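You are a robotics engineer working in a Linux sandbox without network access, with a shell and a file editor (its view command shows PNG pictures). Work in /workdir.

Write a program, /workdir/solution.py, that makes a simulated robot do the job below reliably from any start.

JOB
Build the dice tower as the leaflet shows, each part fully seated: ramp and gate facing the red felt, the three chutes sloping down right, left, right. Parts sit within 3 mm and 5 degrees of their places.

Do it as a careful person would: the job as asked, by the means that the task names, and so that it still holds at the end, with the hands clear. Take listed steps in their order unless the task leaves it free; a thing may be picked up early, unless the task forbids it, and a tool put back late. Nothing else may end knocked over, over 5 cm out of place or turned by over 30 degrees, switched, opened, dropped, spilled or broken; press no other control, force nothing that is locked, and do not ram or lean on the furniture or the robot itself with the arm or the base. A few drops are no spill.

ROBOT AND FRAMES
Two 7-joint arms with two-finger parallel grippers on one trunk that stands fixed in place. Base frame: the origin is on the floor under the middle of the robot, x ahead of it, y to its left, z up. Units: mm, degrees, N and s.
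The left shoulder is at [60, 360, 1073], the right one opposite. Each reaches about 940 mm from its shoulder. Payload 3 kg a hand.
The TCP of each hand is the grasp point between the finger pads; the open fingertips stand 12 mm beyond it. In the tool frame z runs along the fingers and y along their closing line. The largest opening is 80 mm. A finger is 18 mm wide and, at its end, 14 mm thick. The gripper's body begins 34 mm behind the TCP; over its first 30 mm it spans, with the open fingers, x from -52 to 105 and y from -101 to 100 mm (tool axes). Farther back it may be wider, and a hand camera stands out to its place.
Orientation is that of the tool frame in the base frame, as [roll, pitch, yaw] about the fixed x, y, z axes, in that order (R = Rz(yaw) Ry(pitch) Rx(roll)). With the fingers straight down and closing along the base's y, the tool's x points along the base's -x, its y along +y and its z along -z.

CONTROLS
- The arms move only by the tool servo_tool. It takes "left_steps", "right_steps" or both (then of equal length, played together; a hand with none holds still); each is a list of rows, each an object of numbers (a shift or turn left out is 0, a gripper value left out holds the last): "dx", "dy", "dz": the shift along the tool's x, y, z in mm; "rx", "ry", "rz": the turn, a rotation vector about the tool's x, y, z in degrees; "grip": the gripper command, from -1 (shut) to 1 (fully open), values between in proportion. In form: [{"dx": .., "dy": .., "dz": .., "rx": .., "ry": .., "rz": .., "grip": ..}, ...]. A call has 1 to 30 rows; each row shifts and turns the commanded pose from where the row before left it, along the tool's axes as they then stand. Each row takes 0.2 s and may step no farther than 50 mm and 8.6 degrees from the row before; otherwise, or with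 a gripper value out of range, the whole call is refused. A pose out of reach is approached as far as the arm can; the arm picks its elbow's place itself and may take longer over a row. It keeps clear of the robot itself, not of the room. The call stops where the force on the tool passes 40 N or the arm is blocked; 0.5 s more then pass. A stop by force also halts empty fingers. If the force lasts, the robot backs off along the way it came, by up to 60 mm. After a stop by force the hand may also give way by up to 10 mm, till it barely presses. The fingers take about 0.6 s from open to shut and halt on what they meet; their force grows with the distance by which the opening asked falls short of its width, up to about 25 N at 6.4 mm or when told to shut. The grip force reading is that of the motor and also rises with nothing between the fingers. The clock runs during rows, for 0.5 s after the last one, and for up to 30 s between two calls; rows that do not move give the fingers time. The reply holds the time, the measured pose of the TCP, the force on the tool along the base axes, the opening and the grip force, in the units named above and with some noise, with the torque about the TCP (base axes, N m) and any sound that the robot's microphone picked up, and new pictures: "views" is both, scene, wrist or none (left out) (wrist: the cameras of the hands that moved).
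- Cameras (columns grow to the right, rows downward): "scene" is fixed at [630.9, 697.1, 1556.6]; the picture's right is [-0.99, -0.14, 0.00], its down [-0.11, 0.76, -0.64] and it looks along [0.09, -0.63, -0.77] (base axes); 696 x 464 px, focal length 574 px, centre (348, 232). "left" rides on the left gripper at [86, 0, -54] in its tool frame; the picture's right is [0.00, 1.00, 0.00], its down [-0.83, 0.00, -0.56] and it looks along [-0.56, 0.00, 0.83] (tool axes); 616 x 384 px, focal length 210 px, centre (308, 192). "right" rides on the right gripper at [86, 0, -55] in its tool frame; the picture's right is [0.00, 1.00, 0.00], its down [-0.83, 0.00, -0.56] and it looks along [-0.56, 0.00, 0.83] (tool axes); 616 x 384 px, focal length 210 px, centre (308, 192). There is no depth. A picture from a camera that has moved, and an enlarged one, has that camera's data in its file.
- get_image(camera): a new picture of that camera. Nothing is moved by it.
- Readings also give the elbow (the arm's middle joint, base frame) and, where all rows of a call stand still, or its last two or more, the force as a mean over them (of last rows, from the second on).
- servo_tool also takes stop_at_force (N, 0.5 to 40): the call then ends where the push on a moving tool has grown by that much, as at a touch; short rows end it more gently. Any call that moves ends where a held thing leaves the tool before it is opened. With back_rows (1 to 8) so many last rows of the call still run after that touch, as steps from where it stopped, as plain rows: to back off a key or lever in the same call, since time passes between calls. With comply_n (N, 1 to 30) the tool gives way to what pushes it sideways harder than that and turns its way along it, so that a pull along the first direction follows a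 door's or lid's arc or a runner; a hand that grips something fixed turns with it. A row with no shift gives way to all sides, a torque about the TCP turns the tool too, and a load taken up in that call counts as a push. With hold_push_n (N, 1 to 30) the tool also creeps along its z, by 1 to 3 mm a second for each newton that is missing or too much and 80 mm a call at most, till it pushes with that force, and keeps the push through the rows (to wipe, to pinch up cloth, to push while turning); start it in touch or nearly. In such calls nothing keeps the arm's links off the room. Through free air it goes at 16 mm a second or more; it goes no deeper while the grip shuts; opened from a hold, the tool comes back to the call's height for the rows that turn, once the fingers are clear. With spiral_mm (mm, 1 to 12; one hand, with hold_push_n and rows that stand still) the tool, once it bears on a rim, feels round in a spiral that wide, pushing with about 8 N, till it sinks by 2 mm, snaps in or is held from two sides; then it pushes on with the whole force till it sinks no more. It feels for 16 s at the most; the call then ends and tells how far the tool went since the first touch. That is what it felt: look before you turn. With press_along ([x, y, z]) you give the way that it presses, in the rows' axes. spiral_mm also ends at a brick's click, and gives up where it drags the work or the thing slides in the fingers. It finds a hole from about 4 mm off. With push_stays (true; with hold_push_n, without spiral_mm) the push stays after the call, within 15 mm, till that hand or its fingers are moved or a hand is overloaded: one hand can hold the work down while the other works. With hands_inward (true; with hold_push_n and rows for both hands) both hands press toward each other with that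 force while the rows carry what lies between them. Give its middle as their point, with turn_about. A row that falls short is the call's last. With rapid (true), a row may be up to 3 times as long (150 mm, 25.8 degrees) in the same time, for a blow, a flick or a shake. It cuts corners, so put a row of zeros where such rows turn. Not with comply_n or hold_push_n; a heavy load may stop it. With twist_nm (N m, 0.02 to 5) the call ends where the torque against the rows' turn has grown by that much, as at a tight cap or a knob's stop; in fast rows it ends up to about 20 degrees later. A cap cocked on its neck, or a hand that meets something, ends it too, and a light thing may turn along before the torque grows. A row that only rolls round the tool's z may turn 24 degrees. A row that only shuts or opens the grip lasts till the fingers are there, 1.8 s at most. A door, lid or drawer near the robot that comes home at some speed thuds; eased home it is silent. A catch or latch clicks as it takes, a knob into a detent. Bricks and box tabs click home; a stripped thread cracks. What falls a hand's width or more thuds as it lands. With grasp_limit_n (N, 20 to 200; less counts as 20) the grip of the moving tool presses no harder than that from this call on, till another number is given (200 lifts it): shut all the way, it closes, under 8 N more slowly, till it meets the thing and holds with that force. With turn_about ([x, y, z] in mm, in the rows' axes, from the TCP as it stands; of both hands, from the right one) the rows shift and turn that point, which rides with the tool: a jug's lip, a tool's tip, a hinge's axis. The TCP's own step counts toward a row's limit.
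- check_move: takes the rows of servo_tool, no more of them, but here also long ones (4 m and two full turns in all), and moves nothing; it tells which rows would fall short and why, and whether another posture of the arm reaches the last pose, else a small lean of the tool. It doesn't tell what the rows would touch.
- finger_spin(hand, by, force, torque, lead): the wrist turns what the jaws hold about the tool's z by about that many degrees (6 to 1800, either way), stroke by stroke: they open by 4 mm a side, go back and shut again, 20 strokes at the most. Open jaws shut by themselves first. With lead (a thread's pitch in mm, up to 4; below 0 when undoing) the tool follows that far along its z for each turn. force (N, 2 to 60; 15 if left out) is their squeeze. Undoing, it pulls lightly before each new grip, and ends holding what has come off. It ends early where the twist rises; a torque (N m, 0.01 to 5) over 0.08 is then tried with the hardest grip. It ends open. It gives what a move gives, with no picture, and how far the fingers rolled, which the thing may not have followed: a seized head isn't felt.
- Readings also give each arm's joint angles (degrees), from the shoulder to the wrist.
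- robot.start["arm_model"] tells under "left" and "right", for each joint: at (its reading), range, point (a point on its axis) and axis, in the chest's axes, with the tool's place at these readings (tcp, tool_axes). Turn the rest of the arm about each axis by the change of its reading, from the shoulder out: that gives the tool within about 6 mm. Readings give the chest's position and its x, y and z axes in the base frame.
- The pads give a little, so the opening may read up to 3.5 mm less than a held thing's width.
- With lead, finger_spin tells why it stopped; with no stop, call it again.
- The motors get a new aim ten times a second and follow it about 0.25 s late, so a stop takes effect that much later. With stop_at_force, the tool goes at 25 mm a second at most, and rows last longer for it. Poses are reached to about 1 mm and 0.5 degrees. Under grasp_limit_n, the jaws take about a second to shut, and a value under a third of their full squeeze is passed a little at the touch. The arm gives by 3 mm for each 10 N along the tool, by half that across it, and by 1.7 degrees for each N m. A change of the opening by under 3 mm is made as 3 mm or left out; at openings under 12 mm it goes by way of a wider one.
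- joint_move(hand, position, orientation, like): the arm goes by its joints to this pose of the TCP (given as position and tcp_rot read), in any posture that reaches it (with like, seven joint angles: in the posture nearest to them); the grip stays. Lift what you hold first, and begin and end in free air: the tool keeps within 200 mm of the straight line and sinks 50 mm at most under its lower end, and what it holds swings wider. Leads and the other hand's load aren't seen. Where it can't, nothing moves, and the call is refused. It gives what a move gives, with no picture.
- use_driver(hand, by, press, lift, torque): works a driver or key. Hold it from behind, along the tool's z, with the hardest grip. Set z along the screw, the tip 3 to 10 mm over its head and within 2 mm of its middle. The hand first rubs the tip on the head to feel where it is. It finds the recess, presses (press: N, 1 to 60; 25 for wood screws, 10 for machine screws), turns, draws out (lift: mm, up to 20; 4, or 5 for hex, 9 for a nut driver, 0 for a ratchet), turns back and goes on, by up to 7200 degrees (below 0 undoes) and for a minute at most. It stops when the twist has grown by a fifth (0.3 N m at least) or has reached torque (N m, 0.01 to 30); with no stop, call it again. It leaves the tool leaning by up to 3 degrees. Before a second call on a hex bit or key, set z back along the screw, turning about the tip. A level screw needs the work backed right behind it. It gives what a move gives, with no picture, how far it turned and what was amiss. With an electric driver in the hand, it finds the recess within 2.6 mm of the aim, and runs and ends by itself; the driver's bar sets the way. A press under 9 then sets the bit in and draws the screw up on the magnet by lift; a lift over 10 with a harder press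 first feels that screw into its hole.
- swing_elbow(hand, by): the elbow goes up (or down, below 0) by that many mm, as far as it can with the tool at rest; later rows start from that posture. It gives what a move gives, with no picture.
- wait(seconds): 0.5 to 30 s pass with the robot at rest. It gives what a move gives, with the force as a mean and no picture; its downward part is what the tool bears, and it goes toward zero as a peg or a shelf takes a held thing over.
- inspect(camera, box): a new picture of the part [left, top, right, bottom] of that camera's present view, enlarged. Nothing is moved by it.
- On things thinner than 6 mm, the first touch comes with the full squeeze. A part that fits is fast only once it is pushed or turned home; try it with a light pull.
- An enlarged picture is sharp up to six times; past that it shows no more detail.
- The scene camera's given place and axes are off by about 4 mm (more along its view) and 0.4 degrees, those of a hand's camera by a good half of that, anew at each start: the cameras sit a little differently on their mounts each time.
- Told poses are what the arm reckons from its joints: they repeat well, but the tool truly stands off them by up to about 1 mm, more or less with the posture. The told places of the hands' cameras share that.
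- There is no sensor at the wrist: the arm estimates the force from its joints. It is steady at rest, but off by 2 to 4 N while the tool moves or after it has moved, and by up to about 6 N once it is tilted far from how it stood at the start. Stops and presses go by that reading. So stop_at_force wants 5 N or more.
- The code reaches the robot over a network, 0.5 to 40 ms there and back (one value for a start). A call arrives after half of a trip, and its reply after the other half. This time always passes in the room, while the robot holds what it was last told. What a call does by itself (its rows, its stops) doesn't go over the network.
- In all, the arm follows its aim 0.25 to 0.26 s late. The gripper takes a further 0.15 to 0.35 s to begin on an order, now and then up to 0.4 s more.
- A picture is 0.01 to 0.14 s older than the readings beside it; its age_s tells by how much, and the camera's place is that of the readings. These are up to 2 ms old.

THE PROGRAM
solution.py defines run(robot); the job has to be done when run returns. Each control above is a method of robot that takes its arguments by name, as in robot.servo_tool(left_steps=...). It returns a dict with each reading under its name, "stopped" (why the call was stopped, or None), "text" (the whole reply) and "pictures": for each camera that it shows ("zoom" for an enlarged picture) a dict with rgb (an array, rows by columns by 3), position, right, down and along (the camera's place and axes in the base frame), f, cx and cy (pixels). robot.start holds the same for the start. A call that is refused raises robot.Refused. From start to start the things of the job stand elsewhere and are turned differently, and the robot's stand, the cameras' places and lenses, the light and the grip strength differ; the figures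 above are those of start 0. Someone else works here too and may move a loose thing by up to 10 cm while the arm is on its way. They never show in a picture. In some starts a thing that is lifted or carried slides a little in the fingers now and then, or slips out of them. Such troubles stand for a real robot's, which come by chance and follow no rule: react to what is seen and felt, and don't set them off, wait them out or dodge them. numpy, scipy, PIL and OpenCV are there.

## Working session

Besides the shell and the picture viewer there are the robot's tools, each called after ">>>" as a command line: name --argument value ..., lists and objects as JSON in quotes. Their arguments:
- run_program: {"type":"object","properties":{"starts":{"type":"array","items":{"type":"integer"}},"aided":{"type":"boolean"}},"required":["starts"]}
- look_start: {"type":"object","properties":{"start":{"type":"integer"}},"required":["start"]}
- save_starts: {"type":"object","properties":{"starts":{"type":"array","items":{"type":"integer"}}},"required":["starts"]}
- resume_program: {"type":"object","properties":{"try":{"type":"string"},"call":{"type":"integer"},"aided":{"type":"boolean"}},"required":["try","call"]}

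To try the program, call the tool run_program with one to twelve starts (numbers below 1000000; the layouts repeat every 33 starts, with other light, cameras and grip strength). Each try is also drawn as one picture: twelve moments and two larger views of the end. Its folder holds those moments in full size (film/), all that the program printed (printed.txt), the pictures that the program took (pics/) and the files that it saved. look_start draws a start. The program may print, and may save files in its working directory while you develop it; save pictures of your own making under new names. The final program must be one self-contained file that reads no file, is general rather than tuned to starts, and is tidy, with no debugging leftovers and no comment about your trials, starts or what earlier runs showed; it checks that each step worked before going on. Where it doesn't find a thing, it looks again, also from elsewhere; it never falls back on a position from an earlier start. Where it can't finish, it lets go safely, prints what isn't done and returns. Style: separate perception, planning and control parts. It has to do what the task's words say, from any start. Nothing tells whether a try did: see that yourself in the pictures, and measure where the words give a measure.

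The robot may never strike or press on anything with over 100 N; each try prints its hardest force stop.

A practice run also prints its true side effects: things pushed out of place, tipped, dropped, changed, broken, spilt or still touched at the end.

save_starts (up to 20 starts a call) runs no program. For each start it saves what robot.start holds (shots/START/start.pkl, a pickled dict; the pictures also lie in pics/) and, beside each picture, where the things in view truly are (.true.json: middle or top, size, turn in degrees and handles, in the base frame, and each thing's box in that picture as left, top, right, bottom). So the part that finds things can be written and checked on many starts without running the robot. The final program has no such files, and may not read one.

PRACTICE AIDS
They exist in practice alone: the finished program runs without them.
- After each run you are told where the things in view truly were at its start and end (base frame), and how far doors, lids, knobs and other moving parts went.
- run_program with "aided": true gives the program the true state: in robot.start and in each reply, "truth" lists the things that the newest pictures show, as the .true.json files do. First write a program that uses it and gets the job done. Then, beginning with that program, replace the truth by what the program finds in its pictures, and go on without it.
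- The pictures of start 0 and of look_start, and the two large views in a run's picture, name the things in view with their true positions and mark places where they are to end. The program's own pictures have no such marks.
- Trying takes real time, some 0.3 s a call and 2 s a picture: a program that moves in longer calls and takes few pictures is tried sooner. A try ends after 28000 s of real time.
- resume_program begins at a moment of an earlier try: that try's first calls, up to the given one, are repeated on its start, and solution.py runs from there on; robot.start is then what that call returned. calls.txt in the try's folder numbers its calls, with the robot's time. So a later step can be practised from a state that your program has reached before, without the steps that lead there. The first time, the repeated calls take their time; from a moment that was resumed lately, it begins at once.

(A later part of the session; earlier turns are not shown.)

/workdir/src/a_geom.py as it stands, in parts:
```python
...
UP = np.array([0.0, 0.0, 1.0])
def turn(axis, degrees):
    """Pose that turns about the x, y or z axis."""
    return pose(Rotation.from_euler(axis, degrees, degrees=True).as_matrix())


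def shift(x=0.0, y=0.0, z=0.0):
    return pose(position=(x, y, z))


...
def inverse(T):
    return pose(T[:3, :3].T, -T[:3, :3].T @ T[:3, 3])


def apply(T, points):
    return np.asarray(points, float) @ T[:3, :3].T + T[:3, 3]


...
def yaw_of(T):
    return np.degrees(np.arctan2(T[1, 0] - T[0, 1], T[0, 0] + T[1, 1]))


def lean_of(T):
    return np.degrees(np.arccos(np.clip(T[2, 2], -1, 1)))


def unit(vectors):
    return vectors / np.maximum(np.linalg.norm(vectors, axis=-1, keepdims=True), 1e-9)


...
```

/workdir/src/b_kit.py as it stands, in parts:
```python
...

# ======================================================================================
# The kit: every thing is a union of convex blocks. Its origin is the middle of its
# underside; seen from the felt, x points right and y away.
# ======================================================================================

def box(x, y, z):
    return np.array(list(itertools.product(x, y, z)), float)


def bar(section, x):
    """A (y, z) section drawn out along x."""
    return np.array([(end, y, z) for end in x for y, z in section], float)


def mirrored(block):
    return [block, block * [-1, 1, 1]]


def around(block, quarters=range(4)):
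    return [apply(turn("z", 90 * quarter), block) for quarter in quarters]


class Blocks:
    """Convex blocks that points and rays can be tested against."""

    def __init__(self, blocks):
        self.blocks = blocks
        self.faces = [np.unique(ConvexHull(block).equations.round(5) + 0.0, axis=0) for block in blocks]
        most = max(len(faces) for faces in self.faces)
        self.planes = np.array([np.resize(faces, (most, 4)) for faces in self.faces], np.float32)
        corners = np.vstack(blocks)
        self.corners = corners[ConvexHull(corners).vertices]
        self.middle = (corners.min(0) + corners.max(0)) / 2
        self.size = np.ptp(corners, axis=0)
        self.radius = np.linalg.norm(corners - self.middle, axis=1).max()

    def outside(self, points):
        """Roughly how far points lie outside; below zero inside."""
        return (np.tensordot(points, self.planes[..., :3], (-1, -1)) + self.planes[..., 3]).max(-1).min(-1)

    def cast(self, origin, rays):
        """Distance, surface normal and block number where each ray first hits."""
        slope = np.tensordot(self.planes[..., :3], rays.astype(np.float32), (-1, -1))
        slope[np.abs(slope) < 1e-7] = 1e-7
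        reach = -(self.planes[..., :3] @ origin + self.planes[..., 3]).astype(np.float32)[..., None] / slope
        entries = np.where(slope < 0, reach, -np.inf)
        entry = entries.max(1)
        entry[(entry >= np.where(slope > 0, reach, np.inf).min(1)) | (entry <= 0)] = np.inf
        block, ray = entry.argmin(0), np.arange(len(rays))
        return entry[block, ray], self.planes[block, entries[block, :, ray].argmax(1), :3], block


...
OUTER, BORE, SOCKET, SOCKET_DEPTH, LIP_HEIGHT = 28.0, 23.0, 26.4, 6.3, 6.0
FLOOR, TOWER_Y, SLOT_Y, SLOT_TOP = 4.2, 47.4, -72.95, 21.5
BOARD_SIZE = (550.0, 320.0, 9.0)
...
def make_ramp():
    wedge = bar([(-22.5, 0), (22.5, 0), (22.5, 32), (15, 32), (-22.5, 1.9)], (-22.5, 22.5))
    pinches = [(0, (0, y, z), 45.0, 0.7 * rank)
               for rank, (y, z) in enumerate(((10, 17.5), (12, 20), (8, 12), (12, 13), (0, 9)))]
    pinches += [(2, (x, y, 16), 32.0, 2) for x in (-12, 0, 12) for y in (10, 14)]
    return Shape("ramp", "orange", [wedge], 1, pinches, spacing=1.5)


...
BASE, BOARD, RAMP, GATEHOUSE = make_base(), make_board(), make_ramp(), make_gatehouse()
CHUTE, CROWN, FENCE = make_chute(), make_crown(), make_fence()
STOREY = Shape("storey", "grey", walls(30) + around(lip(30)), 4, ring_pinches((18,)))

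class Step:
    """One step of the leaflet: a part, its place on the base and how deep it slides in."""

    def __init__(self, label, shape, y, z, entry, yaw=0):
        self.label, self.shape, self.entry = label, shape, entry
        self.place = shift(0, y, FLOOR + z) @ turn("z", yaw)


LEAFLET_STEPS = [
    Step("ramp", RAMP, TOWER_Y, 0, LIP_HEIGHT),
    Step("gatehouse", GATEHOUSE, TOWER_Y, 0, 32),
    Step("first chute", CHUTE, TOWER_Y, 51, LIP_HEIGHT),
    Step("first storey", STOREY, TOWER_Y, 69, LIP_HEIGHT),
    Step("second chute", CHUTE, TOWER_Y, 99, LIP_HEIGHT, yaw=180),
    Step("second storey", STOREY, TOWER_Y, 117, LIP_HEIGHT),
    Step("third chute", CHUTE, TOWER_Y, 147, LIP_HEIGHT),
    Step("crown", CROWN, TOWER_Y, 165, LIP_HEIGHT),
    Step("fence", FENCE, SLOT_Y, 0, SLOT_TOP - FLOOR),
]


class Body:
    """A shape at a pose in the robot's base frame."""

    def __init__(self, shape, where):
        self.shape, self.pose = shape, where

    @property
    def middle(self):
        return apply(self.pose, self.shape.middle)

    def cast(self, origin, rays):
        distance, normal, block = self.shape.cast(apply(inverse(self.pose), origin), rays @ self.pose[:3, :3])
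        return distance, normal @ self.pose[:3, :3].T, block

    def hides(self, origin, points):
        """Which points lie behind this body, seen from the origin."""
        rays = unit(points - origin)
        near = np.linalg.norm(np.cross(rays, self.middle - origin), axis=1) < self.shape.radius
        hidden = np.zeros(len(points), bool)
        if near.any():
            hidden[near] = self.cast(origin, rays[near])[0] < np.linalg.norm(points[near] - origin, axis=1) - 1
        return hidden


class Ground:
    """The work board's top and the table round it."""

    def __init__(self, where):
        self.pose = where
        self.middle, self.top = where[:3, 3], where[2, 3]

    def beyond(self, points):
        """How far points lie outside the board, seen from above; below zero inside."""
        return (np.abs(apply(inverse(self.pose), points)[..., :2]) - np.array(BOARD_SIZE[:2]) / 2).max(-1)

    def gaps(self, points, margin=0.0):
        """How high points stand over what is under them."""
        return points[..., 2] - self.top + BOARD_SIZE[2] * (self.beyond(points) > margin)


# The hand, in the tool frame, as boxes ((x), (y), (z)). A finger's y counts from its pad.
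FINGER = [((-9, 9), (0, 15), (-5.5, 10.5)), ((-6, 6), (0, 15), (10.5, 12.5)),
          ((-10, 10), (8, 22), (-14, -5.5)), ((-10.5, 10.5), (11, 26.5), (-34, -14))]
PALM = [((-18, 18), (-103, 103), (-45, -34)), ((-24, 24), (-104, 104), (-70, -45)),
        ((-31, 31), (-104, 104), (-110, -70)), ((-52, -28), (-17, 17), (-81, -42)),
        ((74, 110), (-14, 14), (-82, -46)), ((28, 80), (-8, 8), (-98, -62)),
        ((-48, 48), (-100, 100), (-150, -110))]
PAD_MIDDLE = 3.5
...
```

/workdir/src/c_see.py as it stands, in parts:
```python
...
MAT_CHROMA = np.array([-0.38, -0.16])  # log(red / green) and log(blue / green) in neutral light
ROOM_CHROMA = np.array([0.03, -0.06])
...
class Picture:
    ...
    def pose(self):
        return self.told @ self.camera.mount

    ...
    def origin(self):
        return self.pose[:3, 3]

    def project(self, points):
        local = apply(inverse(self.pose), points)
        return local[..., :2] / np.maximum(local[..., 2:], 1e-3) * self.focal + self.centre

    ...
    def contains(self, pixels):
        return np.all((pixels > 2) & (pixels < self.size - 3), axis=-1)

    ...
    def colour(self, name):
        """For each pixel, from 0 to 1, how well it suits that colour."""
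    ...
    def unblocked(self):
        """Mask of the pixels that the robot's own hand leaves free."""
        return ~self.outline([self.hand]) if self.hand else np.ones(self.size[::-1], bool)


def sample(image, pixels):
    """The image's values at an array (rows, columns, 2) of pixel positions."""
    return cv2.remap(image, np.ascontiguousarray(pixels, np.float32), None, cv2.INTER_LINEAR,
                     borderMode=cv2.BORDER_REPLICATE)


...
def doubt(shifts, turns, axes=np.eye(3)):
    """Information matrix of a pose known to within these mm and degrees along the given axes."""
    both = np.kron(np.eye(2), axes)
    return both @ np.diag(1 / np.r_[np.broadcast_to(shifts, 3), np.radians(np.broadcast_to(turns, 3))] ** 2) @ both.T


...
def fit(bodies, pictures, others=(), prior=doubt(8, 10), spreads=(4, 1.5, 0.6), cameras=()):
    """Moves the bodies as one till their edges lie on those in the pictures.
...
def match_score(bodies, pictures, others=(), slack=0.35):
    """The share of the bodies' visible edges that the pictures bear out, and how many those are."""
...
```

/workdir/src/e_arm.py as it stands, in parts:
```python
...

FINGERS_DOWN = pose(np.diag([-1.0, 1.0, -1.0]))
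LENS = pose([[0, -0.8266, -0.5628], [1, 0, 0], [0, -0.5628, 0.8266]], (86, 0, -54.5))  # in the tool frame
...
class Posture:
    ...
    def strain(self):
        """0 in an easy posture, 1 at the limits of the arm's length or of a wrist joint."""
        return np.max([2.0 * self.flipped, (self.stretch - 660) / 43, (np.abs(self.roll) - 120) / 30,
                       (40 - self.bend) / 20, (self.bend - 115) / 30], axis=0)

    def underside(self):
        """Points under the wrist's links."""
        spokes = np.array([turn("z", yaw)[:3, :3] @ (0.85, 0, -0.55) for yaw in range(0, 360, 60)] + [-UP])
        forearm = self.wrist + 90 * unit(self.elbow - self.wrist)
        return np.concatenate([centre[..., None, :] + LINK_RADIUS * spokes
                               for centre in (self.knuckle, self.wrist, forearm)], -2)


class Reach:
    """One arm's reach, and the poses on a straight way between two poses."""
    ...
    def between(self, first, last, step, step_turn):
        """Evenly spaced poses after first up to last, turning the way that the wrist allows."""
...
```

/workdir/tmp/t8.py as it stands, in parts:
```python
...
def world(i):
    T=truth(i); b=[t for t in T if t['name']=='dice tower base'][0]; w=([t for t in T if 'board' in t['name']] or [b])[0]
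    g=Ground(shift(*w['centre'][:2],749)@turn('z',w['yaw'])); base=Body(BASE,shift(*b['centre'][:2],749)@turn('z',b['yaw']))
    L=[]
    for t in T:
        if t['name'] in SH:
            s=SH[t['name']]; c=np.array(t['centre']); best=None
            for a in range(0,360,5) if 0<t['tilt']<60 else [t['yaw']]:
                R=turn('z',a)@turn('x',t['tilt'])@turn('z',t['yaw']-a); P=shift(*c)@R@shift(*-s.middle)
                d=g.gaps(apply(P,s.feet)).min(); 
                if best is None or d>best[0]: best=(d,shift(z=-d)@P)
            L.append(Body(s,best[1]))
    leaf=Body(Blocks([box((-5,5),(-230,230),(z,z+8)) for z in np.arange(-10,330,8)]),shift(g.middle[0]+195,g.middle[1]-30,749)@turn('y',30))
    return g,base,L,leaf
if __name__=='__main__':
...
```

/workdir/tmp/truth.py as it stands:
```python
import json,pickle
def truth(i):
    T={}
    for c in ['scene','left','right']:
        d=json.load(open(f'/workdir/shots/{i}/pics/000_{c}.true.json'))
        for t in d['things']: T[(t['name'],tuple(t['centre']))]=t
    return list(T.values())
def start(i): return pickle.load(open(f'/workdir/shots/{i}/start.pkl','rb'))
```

```bash
cd /workdir; python3 - <<'E'
s=open('/workdir/src/b_kit.py').read()
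s=s.replace("((10, 17.5), (12, 20), (8, 12), (12, 13), (0, 9))","((10, 17.5), (12, 20), (8, 12), (12, 13), (0, 9), (15, 26))")
a=s.index('class Step:'); b=s.index('class Body:')
s=s[:a]+'''class Step:
    """One step of the leaflet: a part and its place on the base.

    entry: how deep it slides in. snug: whether it has under a millimetre of play.
    follows: how much of the part below's offset it takes over. back: how far it is aimed behind that.
    """

    def __init__(self, label, shape, y, z, entry=LIP_HEIGHT, yaw=0, snug=False, follows=0.7, back=0.0):
        self.label, self.shape, self.entry = label, shape, entry
        self.snug, self.follows, self.back = snug, follows, back
        self.place = shift(0, y, FLOOR + z) @ turn("z", yaw)


LEAFLET_STEPS = [
    Step("ramp", RAMP, TOWER_Y, 0, snug=True, follows=0),
    Step("gatehouse", GATEHOUSE, TOWER_Y, 0, entry=32 - SOCKET_DEPTH, snug=True, follows=1, back=0.5),
    Step("first chute", CHUTE, TOWER_Y, 51),
    Step("first storey", STOREY, TOWER_Y, 69),
    Step("second chute", CHUTE, TOWER_Y, 99, yaw=180),
    Step("second storey", STOREY, TOWER_Y, 117),
    Step("third chute", CHUTE, TOWER_Y, 147),
    Step("crown", CROWN, TOWER_Y, 165),
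    Step("fence", FENCE, SLOT_Y, 0, entry=SLOT_TOP - FLOOR, snug=True, follows=0),
]


'''+s[b:]
a=s.index('class Ground:'); b=s.index('# The hand, in the tool')
s=s[:a]+s[b:]
s=s.replace('''    def cast(self, origin, rays):
        distance, normal, block = self.shape''','''    @property
    def top(self):
        return apply(self.pose, self.shape.corners)[:, 2].max()

    def cast(self, origin, rays):
        distance, normal, block = self.shape''')
s+='''

# ======================================================================================
# What is known of the table
# ======================================================================================

class World:
    """The board, the leaflet, the base with the parts built on it, and the loose parts."""

    def __init__(self, board):
        self.board, self.leaflet, self.base = board, None, None
        self.built, self.loose = [], []

    @property
    def tower(self):
        """The base and what is built on it, topmost first."""
        return self.built[::-1] + [self.base] * (self.base is not None)

    def things(self, *without):
        return [body for body in [self.leaflet] + self.tower + self.loose if body is not None and body not in without]

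    def place(self, step):
        return self.base.pose @ step.place

    def beyond(self, points):
        """How far points lie outside the board, seen from above; below zero inside."""
        return (np.abs(apply(inverse(self.board.pose), points)[..., :2]) - np.array(BOARD_SIZE[:2]) / 2).max(-1)


class Relief:
    """The height of the table and of whatever stands on it, millimetre by millimetre."""

    HALF = np.array([500, 600])

    def __init__(self, board, bodies, covered=None):
        """What the body `covered` would cover is left out: the hand that holds it can't touch that."""
        self.low, table = board.pose[:2, 3] - self.HALF, board.pose[2, 3] - BOARD_SIZE[2]
        self.heights = np.full(2 * self.HALF, table, np.float32)
        blocks = [apply(board.pose, box(*[(-size / 2, size / 2) for size in BOARD_SIZE[:2]], [0]))]
        blocks += [apply(body.pose, block) for body in bodies for block in body.shape.blocks]
        for block in sorted(blocks, key=lambda block: block[:, 2].max()):
            self._paint(block, max(block[:, 2].max(), table))
        if covered is not None:
            self._paint(apply(covered.pose, covered.shape.corners), table)
        self._widened = {}

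    def _paint(self, corners, height):
        outline = cv2.convexHull(((corners[:, :2] - self.low)[:, ::-1] * 16).round().astype(np.int32))
        cv2.fillConvexPoly(self.heights, outline, float(height), shift=4)

    def cells(self, points):
        cells = (points[..., :2] - self.low + 0.5).astype(int).clip(0, 2 * self.HALF - 1)
        return cells[..., 0], cells[..., 1]

    def headroom(self, points, margin=(0, 0.0)):
        """For each set of points, how far it could sink and keep a margin (sideways, upward) from everything."""
        if margin not in self._widened:
            self._widened[margin] = cv2.dilate(self.heights, np.ones((2 * margin[0] + 1,) * 2)) + margin[1]
        return (points[..., 2] - self._widened[margin][self.cells(points)]).min(-1)
'''
open('/workdir/src/b_kit.py','w').write(s)

s=open('/workdir/src/e_arm.py').read()
s=s.replace("(self.stretch - 660) / 43","(self.stretch - 660) / 48")
open('/workdir/src/e_arm.py','w').write(s)
E
cat > src/d_find.py <<'E'
from c_see import *
#--


# ======================================================================================
# Perception: telling look-alike poses apart
# ======================================================================================

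def cover_score(body, pictures, others):
    """How well the pixels that the body covers agree with those of its colour round it."""
    both = either = 0.0
    for picture in pictures:
        pixels = picture.project(apply(body.pose, body.shape.corners))
        low, high = np.maximum(pixels.min(0) - 3, 3), np.minimum(pixels.max(0) + 3, picture.size - 4)
        if (high - low).min() < 8:
            continue
        pixels = np.stack(np.meshgrid(*np.linspace(low, high, 28).T), -1)
        suits = sample(picture.colour(body.shape.colour) * (1 - picture.colour("table")), pixels).ravel()
        rays = picture.rays(pixels).reshape(-1, 3)
        depth = body.cast(picture.origin, rays)[0]
        ends = picture.origin + rays * np.minimum(depth, 1000)[:, None]
        seen = np.ones(len(rays), bool)
        for other in list(others) + [picture.hand]:
            if other is not None and other is not body:
                seen &= ~other.hides(picture.origin, ends)
        both += (suits * np.isfinite(depth))[seen].sum()
        either += np.maximum(suits, np.isfinite(depth))[seen].sum()
    return both / max(either, 1.0)


def look_alikes(shape):
    """The turns that leave a part's outline much the same but not the part; first of all, no turn."""
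    if shape is FENCE:
        return [np.eye(4), shift(z=shape.size[2]) @ turn("x", 180)]
    return [turn("z", yaw) for yaw in range(0, 360, 90 if shape in (CHUTE, GATEHOUSE) else 360)]


def likenesses(body, pictures, others):
    """From 0 to 1, how well the pictures bear out each look-alike of the body."""
    others = [other for other in others if other is not body]
    ways = [Body(body.shape, body.pose @ way) for way in look_alikes(body.shape)]
    shares, counts = np.transpose([match_score([way], pictures, others) for way in ways])
    edges = 0.35 + (shares - 0.35) * counts / max(counts.mean(), 1)
    return (edges + [cover_score(way, pictures, others) for way in ways]) / 2


def take_likeliest(body, scores):
    body.pose = body.pose @ look_alikes(body.shape)[scores.argmax()]
    return scores.max()


# ======================================================================================
# Perception: finding the board, the base and the leaflet
# ======================================================================================

def level_grid(middle, half, cell, z):
    axes = [m + np.arange(-h, h + cell / 2, cell) for m, h in zip(middle[:2], np.broadcast_to(half, 2))]
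    return np.stack(np.meshgrid(*axes, [z], indexing="ij"), -1)[:, :, 0]


def balance_on_room(picture):
    """First guess at a camera's colour cast: the room is nearly grey."""
    red, blue, _ = picture.chroma()
    plain = np.abs(red + blue) < 0.25
    if plain.any():
        picture.camera.cast = np.array([np.median(red[plain]), np.median(blue[plain])]) - ROOM_CHROMA


def balance_on_board(pictures, world):
    """Takes the cameras' colour casts from the mat, and the table's colour from round it."""
    grid = level_grid(world.board.middle, 340, 6, world.board.top)
    beyond = world.beyond(grid)
    for camera in {picture.camera for picture in pictures}:
        mat, table = [], []
        for picture in (picture for picture in pictures if picture.camera is camera):
            pixels = picture.project(grid)
            chroma, seen = sample(np.dstack(picture.chroma()[:2]), pixels), picture.contains(pixels)
            mat.append(chroma[seen & (beyond < -10) & (sample(picture.colour("green"), pixels) > 0.3)])
            table.append(chroma[seen & (np.abs(beyond - 32) < 18) & (sample(picture.colour("grey"), pixels) > 0.3)])
        if min(sum(map(len, mat)), sum(map(len, table))) > 100:
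            camera.cast = np.median(np.vstack(mat), 0) - MAT_CHROMA
            camera.table = np.median(np.vstack(table), 0)


def find_patch(pictures, colour, size, middle, half, heights, cell):
    """Pose of the level rectangle of that size which best explains that colour in the pictures, or None."""
    offsets = level_grid((0, 0), cell * (np.hypot(*size) // (2 * cell) + 1), cell, 0)[..., :2]
    stamps = {yaw: np.clip((size / 2 - np.abs(offsets @ turn("z", yaw)[:2, :2])).min(-1) / cell + 0.5, 0, 1)
              for yaw in range(0, 180, 4)}
    best_score, best = 0.0, None
    for z in heights:
        grid = level_grid(middle, half, cell, z)
        votes = np.zeros(grid.shape[:2], np.float32)
        for picture in pictures:
            pixels, depth = picture.project(grid), np.maximum(apply(inverse(picture.pose), grid)[..., 2], 50)
            area = max(picture.origin[2] - z, 0) * picture.focal ** 2 / depth ** 3
            votes += (sample(picture.colour(colour), pixels) - 0.35) * area * picture.contains(pixels)
        for yaw, stamp in stamps.items():
            scores = cv2.filter2D(votes, -1, stamp, borderType=cv2.BORDER_CONSTANT)
            if scores.max() > best_score:
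                best_score, best = scores.max(), shift(*grid.reshape(-1, 3)[scores.argmax()]) @ turn("z", yaw)
    return best


def find_board_roughly(pictures):
    where = find_patch(pictures, "green", BOARD.size[:2], (750, 0), (450, 700), range(600, 900, 15), 12)
    return None if where is None else Body(BOARD, where)


def find_board(pictures, world):
    """Sharpens what is known of the board's place."""
    board = world.board
    where = find_patch(pictures, "green", BOARD.size[:2], board.middle, 350, board.top + np.arange(-25, 26, 5), 6)
    board.pose = board.pose if where is None else where
    fit([board], pictures, world.tower, doubt(10, (0.1, 0.1, 4)), (8, 4, 2, 1))
    board.pose = shift(*board.pose[:3, 3]) @ turn("z", yaw_of(board.pose))


def find_base(pictures, board, hidden_by=()):
    """The base, found by its felt, or None. hidden_by: the steps that are thought to stand on it."""
    felt = Blocks(BASE.blocks[-1:])
    where = find_patch(pictures, "red", felt.size[:2], board.middle, 340, [board.top + FLOOR], 4)
    if where is None:
        return None
    found = []
    for yaw in (0, 180):
        base = Body(BASE, where @ turn("z", yaw) @ shift(0, -felt.middle[1], -FLOOR))
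        tower = [base] + [Body(step.shape, base.pose @ step.place) for step in hidden_by]
        found.append((fit(tower, pictures, (), doubt((8, 8, 4), (0.3, 0.3, 8)), (6, 3, 1.5, 0.8)), base))
    score, base = max(found, key=lambda pair: pair[0])
    return base if score > 0.35 else None


def find_leaflet(pictures, board):
    """The leaflet: the leaning plane behind the board on which the pictures agree."""
    grid = board.middle + np.stack(np.mgrid[130:430:4, -360:360:4, 10:300:4], -1).reshape(75, -1, 3)
    total, squares, views = np.zeros((3, *grid.shape[:2]), np.float32)
    for picture in pictures:
        tone, pixels = picture.tone.mean(2), picture.project(grid)
        detail = np.tanh((cv2.GaussianBlur(tone, (0, 0), 1.2) - cv2.GaussianBlur(tone, (0, 0), 5)) / 0.06)
        seen = picture.contains(pixels) * sample(ndimage.minimum_filter(picture.unblocked(), 11), pixels)
        value = sample(detail, pixels) * seen
        total, squares, views = total + value, squares + value ** 2, views + seen
    agreeing = ((total ** 2 - squares) / np.maximum(views * (views - 1), 6)).ravel()
    points = grid.reshape(-1, 3)[np.argsort(-agreeing)[:6000]]
    planes = []
    for yaw, lean in itertools.product(np.arange(-30, 31, 1.5), range(14, 41, 2)):
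        frame = shift(*board.middle) @ turn("z", yaw) @ turn("y", lean)
        votes = np.bincount((apply(inverse(frame), points)[:, 0] / 3).astype(int).clip(0))
        votes = np.convolve(votes, [1, 2, 1], "same") * (np.arange(len(votes)) > 30)
        planes.append((votes.max(), frame @ shift(3 * votes.argmax() + 1.5)))
    frame = max(planes, key=lambda plane: plane[0])[1]
    local = apply(inverse(frame), points)
    right, left = np.percentile(local[np.abs(local[:, 0]) < 4, 1], (3, 97))
    foot = (board.top - frame[2, 3]) / frame[2, 2] - 10
    return Body(Blocks([box((-4, 4), (right - 55, left + 55), (z, z + 8)) for z in foot + np.arange(0, 340, 8)]), frame)


# ======================================================================================
# Perception: finding the parts
# ======================================================================================

class Evidence:
    """For each part colour, how surely the cells of a space hold it: it must show so from all sides."""

    CELL, COLOURS = 3.0, ("orange", "purple", "grey")

    def __init__(self, pictures, world, margin):
        board = world.board
        self.relief, self.level = Relief(board, world.tower), board.top
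        half = np.abs(board.pose[:2, :3]) @ BOARD_SIZE / 2 + margin
        self.low = np.r_[board.middle[:2] - half, board.top - 15]
        axes = [low + np.arange(0, span, self.CELL) for low, span in zip(self.low, np.r_[2 * half, 105])]
        grid = np.stack(np.meshgrid(*axes, indexing="ij"), -1).reshape(len(axes[0]), -1, 3)
        sums = np.zeros((*grid.shape[:2], 4), np.float32)
        for picture in pictures:
            pixels = picture.project(grid)
            sums += sample(self._votes(picture, world.tower), pixels) * picture.contains(pixels)[..., None]
        shares = (sums[..., :3] / np.maximum(sums[..., 3:], 3)).clip(0, 1).reshape(*map(len, axes), 3)
        self.cells = {name: np.pad(shares[1:-1, 1:-1, 1:-1, k], 1) for k, name in enumerate(self.COLOURS)}

    def _votes(self, picture, known):
        """Each pixel's vote for each colour, and whether it tells anything."""
        telling = picture.unblocked()
        for body in known:
            telling *= 1 - picture.outline([body]) * np.max([picture.colour(name) for name in set(body.shape.paint)], 0)
        empty = np.maximum(picture.colour("green"), picture.colour("table"))
        votes = [1.3 * picture.colour(name) * (1 - empty) - 0.3 - 2.5 * empty for name in self.COLOURS]
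        return np.dstack(votes + [np.ones_like(empty)]) * telling[..., None]

    def at(self, colour, points):
        cells = self.cells[colour]
        index = ((points - self.low) / self.CELL + 0.5).astype(int).clip(0, np.array(cells.shape) - 1)
        return cells[index[..., 0], index[..., 1], index[..., 2]]

    def spots(self, colour):
        """Where, seen from above, that colour gathers."""
        depth = ndimage.gaussian_filter(self.cells[colour].sum(2).clip(0, 8) * self.CELL, 16 / self.CELL)
        return self.low[:2] + self.CELL * np.argwhere((depth == ndimage.maximum_filter(depth, 11)) & (depth > 2))

    def weigh(self, shape, rotations, places):
        """Sets the shape down with its middle over each place. Returns how well it suits, and its middles."""
        def placed(points):
            return (points - shape.middle) @ np.swapaxes(rotations, -1, -2) + middles[..., None, :]

        middles = np.concatenate([places, np.zeros_like(places[..., :1])], -1)
        middles[..., 2] = -self.relief.headroom(placed(shape.feet))
        inside, outside = (self.at(shape.colour, placed(points)).mean(-1) for points in (shape.core, shape.halo))
        return inside - outside, middles

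    def climb(self, shape, spot, rest):
        """A few poses near that spot and that way up which suit the evidence, each with its merit."""
        random = np.random.default_rng(0)
        rotations = np.array([(turn("z", yaw) @ rest)[:3, :3] for yaw in range(0, 360, 30)])
        places, level = np.tile(spot, (len(rotations), 1)), self.level + apply(rest, shape.middle)[2]
        for step, spread in enumerate(np.geomspace(9, 1, 14)):
            scatter = random.normal(0, spread, (len(places), 20, 5)) * (np.arange(20) > 0)[:, None]
            scatter[..., 2:4] *= random.random((len(places), 20, 1)) < 0.4
            turns = Rotation.from_rotvec(scatter[..., 2:].reshape(-1, 3), degrees=True).as_matrix()
            tried = turns.reshape(-1, 20, 3, 3) @ rotations[:, None]
            suits, middles = self.weigh(shape, tried, places[:, None] + scatter[..., :2])
            merit = suits - 0.2 * np.tanh((middles[..., 2] - level).clip(0) / 8)
            rows = np.argsort(-merit.max(1))[:max(14 - 2 * step, 5)]
            best = rows, merit.argmax(1)[rows]
            rotations, middles, merit = tried[best], middles[best], merit[best]
            places = middles[:, :2]
        return [(value, pose(rotation, middle - rotation @ shape.middle))
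                for value, rotation, middle in zip(merit, rotations, middles)]

    def guesses(self, shape, spot):
        """The likeliest poses of the shape near that spot; an upright one is given the lead."""
        found = [(merit + 0.1 * (rest[2, 2] > 0.9), where) for rest in shape.rests()
                 for merit, where in self.climb(shape, spot, rest)]
        found.sort(key=lambda guess: -guess[0])
        poses = []
        for merit, where in found:
            if merit > max(0.35, found[0][0] - 0.22) and not any(same_outside(shape, where, other) for other in poses):
                poses.append(where)
        return poses[:6]


def same_outside(shape, first, second):
    """Whether the shape fills about the same space at both poses, the same way up."""
    corners = apply(inverse(first) @ second, shape.corners)
    return first[:3, 2] @ second[:3, 2] > 0.95 and shape.hull.outside(corners).max() < 6


def overlap(first, second):
    return (first.shape.hull.outside(apply(inverse(first.pose) @ second.pose, second.shape.core)) < 0).mean()


def find_loose_parts(wanted, pictures, world, margin, hints=()):
    """Bodies for as many of the wanted shapes as the pictures show. hints: bodies worth trying."""
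    evidence = Evidence(pictures, world, margin)
    guesses = [Body(shape, where) for shape in dict.fromkeys(wanted)
               for spot in evidence.spots(shape.colour) for where in evidence.guesses(shape, spot)]
    candidates = []
    for body in guesses + list(hints):
        fit([body], pictures, world.tower, doubt(5, 8), (3.5, 1.5))
        candidates.append((take_likeliest(body, likenesses(body, pictures, world.tower)) + 0.02 * body.pose[2, 2], body))
    found, missing = [], list(wanted)
    for score, body in sorted(candidates, key=lambda candidate: -candidate[0]):
        if score > 0.48 and body.shape in missing and all(overlap(other, body) < 0.15 for other in found):
            missing.remove(body.shape)
            found.append(body)
    for body in found:
        fit([body], pictures, world.tower + found, doubt(2, 4), (1.5, 0.8))
        scores = likenesses(body, pictures, world.tower + found)
        take_likeliest(body, scores)
        body.lead = scores.max() - np.sort(np.r_[0, scores])[-2]
        log(" found", body.shape.name, body, scores)
    return found
E
python3 - <<'E'
s=open('/workdir/src/c_see.py').read()
s=s.replace('''        """Mask of the pixels that the robot's own hand leaves free."""
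        return ~self.outline([self.hand]) if self.hand else np.ones(self.size[::-1], bool)
''','''        """1 for the pixels that the robot's own hand leaves free, else 0."""
        return 1 - self.outline([self.hand] if self.hand else []).astype(np.float32)
''')
open('/workdir/src/c_see.py','w').write(s)
s=open('/workdir/src/b_kit.py').read()
s=s.replace('''        self.shape, self.pose = shape, where
''','''        self.shape, self.pose = shape, where
        self.lead = 1.0  # by how much this pose has beaten its look-alikes
''')
open('/workdir/src/b_kit.py','w').write(s)
s=open('/workdir/src/a_geom.py').read()
s+='''

def log(*items):  # DEV
    def show(x):  # DEV
        if hasattr(x, "pose"):  # DEV
            return f"[{x.middle[0]:.1f} {x.middle[1]:.1f} {x.middle[2]:.1f} y{yaw_of(x.pose):.1f} l{lean_of(x.pose):.1f}]"  # DEV
        return str(np.round(x, 2).tolist()).replace(",", "") if isinstance(x, (np.ndarray, float, np.floating, tuple)) else str(x)  # DEV
    LOG.append(" ".join(map(show, items)))  # DEV
LOG = []  # DEV
'''
open('/workdir/src/a_geom.py','w').write(s)
E
cat > src/f_plan.py <<'E'
from e_arm import *
#--


# ======================================================================================
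# Planning: room for the hand
# ======================================================================================

FINGER_MARGIN, PALM_MARGIN, TRAVEL_MARGIN = (1, 1.0), (7, 3.5), (14, 13.0)  # sideways and upward
FINGER_SLACK = 4.5  # the least gap on each side of a part when the fingers stand open round it


def wireframe(boxes, spacing):
    """Points along the edges of boxes and down the middle of their fronts."""
    points = []
    for xs, ys, zs in boxes:
        x, y, z = (np.linspace(low, high, int((high - low) / spacing) + 2) for low, high in (xs, ys, zs))
        points += [box(x, ys, zs), box(xs, y, zs), box(xs, ys, z), box([np.mean(xs)], y, zs[1:])]
    return np.unique(np.vstack(points), axis=0)


FINGER_POINTS, PALM_POINTS = wireframe(FINGER, 5), wireframe(PALM, 16)


def carried(tools, points):
    """Points of the tool frame, in the base frame for each of the tool's poses."""
    return points @ np.swapaxes(tools[:, :3, :3], 1, 2) + tools[:, None, :3, 3]


def finger_points(tools, openings):
    sideways = np.asarray(openings, float)[..., None, None] / 2 * tools[:, None, :3, 1]
    return np.concatenate([carried(tools, FINGER_POINTS * [1, side, 1]) + side * sideways for side in (-1, 1)], 1)


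def drawn_out(tools, distance):
    """The tool moved the steepest way in which its fingers can slide off what is between them."""
    drawn = tools.copy()
    drawn[..., :3, 3] += distance * unit(UP - tools[..., :3, 1] * tools[..., 2:3, 1])
    return drawn


def grip_room(relief, tools, widths, slack):
    """The hand's headroom when it comes in with that slack at each side of a part and closes on it."""
    rooms = [relief.headroom(finger_points(tools, widths), FINGER_MARGIN)]
    for poses in (tools, drawn_out(tools, 25)):
        rooms += [relief.headroom(finger_points(poses, widths + 2 * slack), FINGER_MARGIN),
                  relief.headroom(carried(poses, PALM_POINTS), PALM_MARGIN)]
    return np.min(rooms, 0)


def roomy_opening(relief, tool, width):
    """An opening that leaves about as much room inside the fingers as outside."""
    slacks = np.arange(FINGER_SLACK, 20, 1.5)
    room = grip_room(relief, np.array([tool] * len(slacks)), np.full(len(slacks), width), slacks[:, None].ravel())
    free = slacks[np.cumprod(room >= min(room[0], 0)).sum() - 1]
    return min(width + 2 * np.clip(free / 2 + 1, FINGER_SLACK, 10), FULL_OPENING)


def travel_room(relief, reach, tools, opening, load):
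    points = [finger_points(tools, opening), carried(tools, np.vstack([PALM_POINTS, load])),
              reach.posture(tools).underside()]
    return relief.headroom(np.concatenate(points, 1), TRAVEL_MARGIN)


def way_over(relief, reach, first, last, opening, load):
    """Corners of the lowest way from one tool pose to another that clears everything."""
    tools = np.array([first] + reach.between(first, last, 8, 3))
    raises = np.maximum(-travel_room(relief, reach, tools, opening, load), 0)
    corners = [0]
    while corners[-1] < len(tools) - 1:
        ahead = raises[corners[-1] + 1:] - raises[corners[-1]]
        slopes = ahead / np.arange(1, len(ahead) + 1)
        corners.append(corners[-1] + 1 + np.flatnonzero(slopes > slopes.max() - 0.02)[-1])
    way = [shift(z=raises[corner]) @ tools[corner] for corner in corners]
    return way[int(raises[0] == 0):] + [last] * int(raises[-1] > 0)


def travel_relief(world, *without):
    """The relief, with a layer as high as the loose parts all over: one of them may have been moved."""
    layer = max([body.top for body in world.loose if body not in without and body.top < world.board.top + 90]
                + [world.board.top + SLOT_TOP]) - 5
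    cover = Body(Blocks([box((-450, 450), (-450, 450), (layer - 1, layer))]), shift(*world.board.middle[:2]))
    return Relief(world.board, world.things(*without) + [cover])


# ======================================================================================
# Planning: grasps, and routes of one or more transfers
# ======================================================================================

TRANSFER_COST, AWKWARD = 7.0, 8.0


class Grasps:
    """Every way to hold a shape: the tool's poses in its frame, with their widths and costs."""

    def __init__(self, shape):
        turns = np.array([turn("y", angle) @ shift(z=-PAD_MIDDLE)
                          for angle in np.arange(0, 360, 2.5 if shape is FENCE else 10)])
        found = []
        for axis, point, width, cost in shape.pinches:
            fingers = -np.eye(3)[2 if axis < 2 else 1]
            for closing in (np.eye(3)[axis], -np.eye(3)[axis]):
                for grasp in pose(np.c_[np.cross(closing, fingers), closing, fingers], point) @ turns:
                    if apply(inverse(grasp), shape.corners)[:, 2].min() > PALM[0][2][1] + 3:
                        found.append((grasp, width, cost))
        self.poses, self.widths, self.costs = (np.array(column) for column in zip(*found))


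class Transfer:
    """One arm takes a part that lies at `source` with a grasp and sets it down at `target`."""

    def __init__(self, hand, grasp, width, source, target):
        self.hand, self.grasp, self.width, self.source, self.target = hand, grasp, width, source, target
        self.final = False  # whether the target is the part's place in the tower


class Planner:
    """Chooses which part to move next, with which arm and grasp, and where to."""

    def __init__(self, start, world):
        self.world = world
        self.reaches = {hand: Reach(start, hand) for hand in HANDS}
        self.grasps = {shape: Grasps(shape) for shape in {step.shape for step in LEAFLET_STEPS}}
        self.barred = []  # (hand, tool pose) that turned out to be out of reach or blocked

    def next_transfer(self):
        """A body and its next transfer: to its place or nearer to that, or out of the way. None if there is none."""
        world = self.world
        step, *later = LEAFLET_STEPS[len(world.built):]
        added = Body(step.shape, world.place(step))
        finished = [added] + [Body(other.shape, world.place(other)) for other in later if other.shape is not FENCE]
        choices = [body for body in world.loose if body.shape is step.shape]
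        routes = {body: self.route(body, added.pose, world.things(body)) for body in choices}
        if all(transfer is None for _, transfer in routes.values()):
            return self._unblocking(choices, added.pose, finished)
        chosen = min(choices, key=lambda body: routes[body][0] - min(self.pick_cost(body, finished), 2 * AWKWARD))
        for body in world.loose:
            if body is not chosen and self.pick_cost(body, [added], chosen) > AWKWARD + 1:
                transfer = self.pick_cost(body, [], chosen) < AWKWARD + 1 and self.route_aside(body, finished)
                if transfer:
                    return body, transfer
        return chosen, routes[chosen][1]

    def _unblocking(self, choices, goal, finished):
        """A neighbour to move aside so that one of the choices gets a route."""
        for body, other in itertools.product(choices, self.world.loose):
            near = min(np.linalg.norm(other.middle[:2] - point[:2]) for point in (body.middle, goal[:3, 3])) < 130
            if other is not body and near and self.route(body, goal, self.world.things(body, other))[1]:
                transfer = self.route_aside(other, finished)
                if transfer:
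                    return other, transfer
        return None

    def hold_costs(self, relief, tools, widths):
        """For each hand and tool pose, how awkward it is to close or open the fingers there."""
        costs = np.full((len(HANDS), len(tools)), np.inf)
        lean = np.degrees(np.arccos(np.clip(-tools[:, 2, 2], -1, 1)))
        index = np.flatnonzero((lean < 67) & (np.abs(tools[:, 2, 1]) < 0.55))
        index = index[relief.headroom(carried(tools[index], PALM_POINTS[::5]), PALM_MARGIN) > 0]
        for row, hand in enumerate(HANDS):
            posture = self.reaches[hand].posture(tools[index])
            fine = (posture.strain < 1) & (relief.headroom(posture.underside(), TRAVEL_MARGIN) > 0)
            costs[row, index[fine]] = 4 * posture.strain[fine] ** 2
            for barred in (tool for barred_hand, tool in self.barred if barred_hand == hand):
                costs[row, np.abs((tools - barred) * [120, 120, 120, 1]).max((1, 2)) < 16] = np.inf
        index = np.flatnonzero(np.isfinite(costs.min(0)))
        room = grip_room(relief, tools[index], widths[index], FINGER_SLACK)
        cramped = relief.headroom(carried(tools[index], PALM_POINTS), TRAVEL_MARGIN) < 0
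        costs[:, index] += np.where(room < 0, np.inf, 2 * np.exp(-np.abs(room)) + 1.5 * cramped + (lean[index] / 22) ** 1.5)
        return costs

    def _priced(self, shape, poses, relief):
        grasps = self.grasps[shape]
        return [(where, self.hold_costs(relief, where @ grasps.poses, grasps.widths) + grasps.costs / 2)
                for where in poses]

    def pick_cost(self, body, added, *gone):
        """How awkward it would be to take the body once those are added and those are gone."""
        relief = Relief(self.world.board, self.world.things(body, *gone) + added, body)
        return self._priced(body.shape, [body.pose], relief)[0][1].min()

    def free_spots(self, relief, radius):
        """A few places on the board, apart from each other, with room round them and in easy reach."""
        board = self.world.board
        places = level_grid(board.middle, 280, 8, board.top).reshape(-1, 3)
        room = ndimage.distance_transform_edt(relief.heights < board.top + 1)[relief.cells(places)]
        far = np.max([np.linalg.norm((places - reach.shoulder)[:, :2], axis=1) for reach in self.reaches.values()], 0)
        worth = np.minimum(room, 85) - 0.25 * np.maximum(far - 740, 0)
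        worth[(room < radius + 8) | (self.world.beyond(places) > -radius)] = -np.inf
        spots = []
        while len(spots) < 3 and np.isfinite(worth.max()):
            spots.append(places[worth.argmax()])
            worth[np.linalg.norm(places - spots[-1], axis=1) < 80] = -np.inf
        return spots

    def stops(self, shape, relief, any_way_up):
        """Poses at which a part can be set down on the board."""
        rests = [rest for rest in shape.rests() if rest[2, 2] > 0.9 or any_way_up and steady(shape, rest)]
        return [shift(*spot) @ turn("z", yaw) @ rest for spot in self.free_spots(relief, shape.radius)
                for rest in rests for yaw in range(0, 360, 30)]

    def route(self, body, goal, others):
        """The cost of the best route that brings the body to the goal, and its first transfer."""
        shape, board = body.shape, self.world.board
        sources = self._priced(shape, [body.pose @ twin for twin in shape.twins], Relief(board, others, body))
        goals = self._priced(shape, [goal @ twin for twin in shape.twins], Relief(board, others, Body(shape, goal)))
        cost, transfer = self._cheapest(shape, sources, [], goals)
        if all(np.isfinite([costs.min() for _, costs in ends]).any() for ends in (sources, goals)):
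            relief = Relief(board, others)
            for any_way_up, bearable in ((False, 2.4 * TRANSFER_COST), (True, 5 * TRANSFER_COST)):
                if cost > bearable:
                    stops = self._priced(shape, self.stops(shape, relief, any_way_up), relief)
                    cost, transfer = self._cheapest(shape, sources, stops, goals)
        if transfer:
            transfer.final = any(transfer.target is where for where, _ in goals)
        return cost, transfer

    def route_aside(self, body, finished):
        """A transfer to a spot from which the body can be taken however high the tower has grown."""
        others, board = self.world.things(body), self.world.board
        relief = Relief(board, others + finished + [body])
        sources = self._priced(body.shape, [body.pose], Relief(board, others, body))
        spots = self._priced(body.shape, self.stops(body.shape, relief, body.pose[2, 2] < 0.8), relief)
        return self._cheapest(body.shape, sources, [], spots)[1]

    def _cheapest(self, shape, sources, stops, goals):
        """Dijkstra's search over poses of a part; two are linked by a grasp that works at both."""
        grasps, nodes = self.grasps[shape], sources + stops + goals
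        holds = np.array([costs.ravel() for _, costs in nodes], np.float32)
        spent = np.r_[np.zeros(len(sources)), np.full(len(stops + goals), np.inf)]
        firsts, done = [None] * len(nodes), np.zeros(len(nodes), bool)
        while True:
            here = np.where(done, np.inf, spent).argmin()
            if done[here] or np.isinf(spent[here]):
                return np.inf, None
            if here >= len(sources + stops):
                return spent[here], firsts[here]
            done[here] = True
            links = holds + holds[here]
            for there in np.flatnonzero(spent[here] + TRANSFER_COST + links.min(1) < spent):
                spent[there] = spent[here] + TRANSFER_COST + links[there].min()
                row, grasp = divmod(links[there].argmin(), len(grasps.poses))
                firsts[there] = firsts[here] or Transfer(HANDS[row], grasps.poses[grasp], grasps.widths[grasp],
                                                         nodes[here][0], nodes[there][0])

    def resting_place(self, body, hand, grasp, width):
        """The easiest pose at which a hand can set down the part that it holds, or None."""
        relief = Relief(self.world.board, self.world.things(body))
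        stops = np.reshape(self.stops(body.shape, relief, True), (-1, 4, 4))
        costs = self.hold_costs(relief, stops @ grasp, np.full(len(stops), width))[HANDS.index(hand)]
        return stops[np.argmin(costs + 3 * (stops[:, 2, 2] < 0.9))] if np.isfinite(costs).any() else None


def steady(shape, rest):
    """Whether a part set down that way up would stay so: it isn't far taller than it is thick."""
    extent = np.ptp(apply(rest, shape.corners), axis=0)
    return extent[2] < 3 * extent[:2].min()
E
python3 - <<'E'
s=open('/workdir/src/e_arm.py').read()
s=s.replace('FINGERS_DOWN = pose','HANDS, FULL_OPENING = ("left", "right"), 80.0\nFINGERS_DOWN = pose',1)
open('/workdir/src/e_arm.py','w').write(s)
s=open('/workdir/tmp/t8.py').read()
a=s.index("    g=Ground("); 
s=s.replace("g=Ground(shift(*w['centre'][:2],749)@turn('z',w['yaw']));","g=Body(BOARD,shift(*w['centre'][:2],749)@turn('z',w['yaw'])); rel=Relief(g,[]);").replace("g.gaps(apply(P,s.feet)).min()","rel.headroom(apply(P,s.feet))")
s=s[:s.index("    return g,base")]+'''    W=World(g); W.base,W.loose,W.leaflet=base,L,leaf
    return W
if __name__=='__main__':
  for i in map(int,sys.argv[1:]):
    W=world(i); P=Planner(start(i),W); out=[]; t0=time.time()
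    while len(W.built)<9 and len(out)<25:
        r=P.next_transfer()
        if r is None: out.append('STUCK'); break
        b,tr=r; st=[P.reaches[tr.hand].posture(x@tr.grasp).strain for x in (tr.source,tr.target)]
        out.append(f"{b.shape.name[:2]}:{tr.hand[0]}{lean_of(tr.source@tr.grasp@FINGERS_DOWN):.0f}/{lean_of(tr.target@tr.grasp@FINGERS_DOWN):.0f}"+('!' if max(st)>.8 else '')+('' if tr.final else '>')); b.pose=tr.target
        if tr.final: W.loose.remove(b); W.built.append(b)
    print(i,' '.join(out),f'{time.time()-t0:.0f}s',flush=True)
'''
open('/workdir/tmp/t8.py','w').write(s)
E
sed -i 's/    g=Ground(/XX/' tmp/t8.py; cd tmp; export OMP_NUM_THREADS=1; (python3 t8.py $(seq 0 2 32) > o1.txt 2>&1 & python3 t8.py $(seq 1 2 32) > o2.txt 2>&1; wait); sort -n o1.txt o2.txt
```

```text
0 ra:l0/0 ga:l20/20 ch:l10/10 st:l10/10! ch:l0/0 st:l10/10 ch:l30/30! cr:r13/0> cr:l10/10 fe:l2/2 5s
1 ra:l30/30! ga:r10/10> ga:l20/20 ch:l20/20 st:l9/20 ch:l10/10! st:l20/20 ch:r30/30!> ch:l20/20 cr:l20/20! fe:l25/8 5s
2 ra:l0/0 ga:r13/20! ch:l10/10 st:l10/10 ch:l0/0 st:l10/10 ch:r10/10> ch:l10/10 cr:r30/30 fe:l5/5 4s
3 ra:r30/30 ga:r20/20 ch:l10/10 st:l10/10 ch:l0/0 st:l10/10 ch:r20/20 cr:l10/10 fe:l2/2 3s
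4 ra:l0/0 ga:r10/10! ch:l10/10 st:l10/10 ch:l10/10 st:l10/10 ch:l10/10! cr:l10/10 fe:r0/0 3s
5 ra:l10/10 ga:r20/20 ch:l0/0 st:l10/10 ch:l4/20 st:l0/0 ch:r20/20 cr:l20/20 fe:l5/5 3s
6 ra:l10/10 ga:r20/20 ch:l0/0 st:l0/0 ch:r20/20 st:l3/10 ch:l0/0 cr:r20/20 fe:r0/0 3s
7 ra:r20/20 ga:r20/20 ch:l0/0 st:l10/10 ch:l0/0 st:l10/10 ch:r20/20 cr:r20/20 fe:l8/8 3s
8 ra:l10/10 ga:r20/20 ch:l0/0 st:l0/0 ch:l0/0 st:l18/10 ch:r20/20 cr:l0/0 fe:l0/0 3s
9 ra:l0/0 ga:r20/20> ga:l0/0 ch:l0/0 st:l0/0 ch:l8/20 st:l10/10 ch:r20/20 cr:l0/0 fe:r8/8 5s
10 ra:l0/0! ga:l0/0 ch:l0/0 st:l0/0 ch:r20/20 st:l10/10 ch:l0/0 cr:r20/20 fe:l8/8 4s
11 ra:l10/10! ga:r40/40! ch:l10/10 st:l4/10 ch:l10/10 st:l20/20! ch:l10/10 cr:r40/40 fe:l2/2 3s
12 ra:l10/10 ga:r20/20> ga:l10/10 ch:l0/0 st:l10/10 ch:l10/10 st:l0/0 ch:r10/10 cr:l20/20 fe:l8/8 4s
13 ra:l0/0! ga:r20/20 ch:l0/0 st:l10/10 ch:l0/0 st:l10/10 ch:r20/20 cr:r20/20 fe:l2/3 3s
14 ra:l10/10 ga:r20/20 ch:l0/0 st:l0/0 ch:l0/0 st:l10/10 ch:l20/20! cr:r20/20 fe:l2/2 3s
15 ra:l10/10 ga:r20/20 ch:l10/10 st:l10/10 ch:l19/10 st:l10/10 ch:r10/10! cr:r20/20 fe:l8/8 3s
16 ra:l10/10 ga:r10/10> ga:l0/0 ch:l0/0 st:l10/10 ch:l0/0 st:l10/10 ch:l20/20 cr:r15/20 fe:l0/0 4s
17 ra:l0/0! ga:l0/0 ch:l10/10 st:l10/10 ch:l0/0 st:l10/10 ch:r20/20 cr:r20/20 fe:r0/0 4s
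18 ra:l17/10 ga:r20/20 ch:l0/0 st:l10/10 ch:l10/10 st:l10/10 ch:r8/20 cr:l20/20 fe:l3/2 3s
19 ra:l0/0! ga:r30/30 ch:l10/10 st:l10/10 ch:l10/10 st:l10/10 ch:l20/20! cr:r20/20 fe:l0/0 3s
20 ra:l0/0 ga:r10/10> ga:l10/10 ch:l11/10 st:l10/10 ch:l20/20 st:l10/10 ch:l0/0 cr:l20/20 fe:l3/2 4s
21 ra:l25/20! ga:l10/10 ch:l0/0 st:l10/10 ch:r20/20 st:l16/30 ch:l0/0 cr:l20/20 fe:l2/3 3s
22 ra:l10/10 ga:r30/20 ch:l0/0 st:l0/0 ch:l0/0 st:l10/10 ch:l20/20 cr:l0/0 fe:l8/8 3s
23 ra:l10/10 ga:l10/10 ch:l10/10 st:l10/10 ch:r20/20 st:l10/10 ch:l10/10 cr:r10/10! fe:l8/0> fe:r25/65 23s
24 ra:l16/10 ga:r30/30 ch:l10/10 st:l10/10 ch:l10/10 st:l10/10 ch:r30/30 cr:r30/30 fe:l0/0 3s
25 ra:l5/20 ga:r20/20> ga:l10/10 ch:l10/10 st:l10/10 ch:l10/10 st:l20/20 ch:l20/20! cr:l20/20 fe:r2/8> fe:r27/63 27s
26 ra:l0/0 ga:r30/30! ch:l0/0 st:l10/10 ch:l0/0 st:l10/10 ch:l10/10 cr:l0/0 fe:r14/0 3s
27 ra:r16/10> ra:l0/0 ga:r20/20! ch:l0/0 st:l10/10 ch:r20/20 st:l20/20 ch:l0/0 cr:l0/0 fe:l8/8 4s
28 ra:l10/10 ga:r10/10! ch:l0/0 st:l0/0 ch:l10/10 st:l0/0 ch:l0/0 cr:l0/0 fe:l8/8 4s
29 ra:l10/10 ga:l10/10 ch:l0/0 st:l10/10 ch:l0/0 st:l16/0 ch:r10/10 cr:r2/10 fe:l5/5! 3s
30 ra:l10/10 ga:l10/10! ch:l0/0 st:l10/10 ch:l10/10 st:l14/30 ch:r10/10> ch:l0/0 cr:r30/30! fe:r5/5 6s
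31 ra:r0/0 ga:r20/20 ch:r0/0 st:l10/10 ch:r0/0 st:l10/10 ch:l0/0 cr:r0/0 fe:l0/0 3s
32 ra:l10/10 ga:r23/20! ch:l0/0 st:l20/20 ch:l20/20 st:l10/10 ch:r40/40! cr:r30/30 fe:l8/8 5s
```

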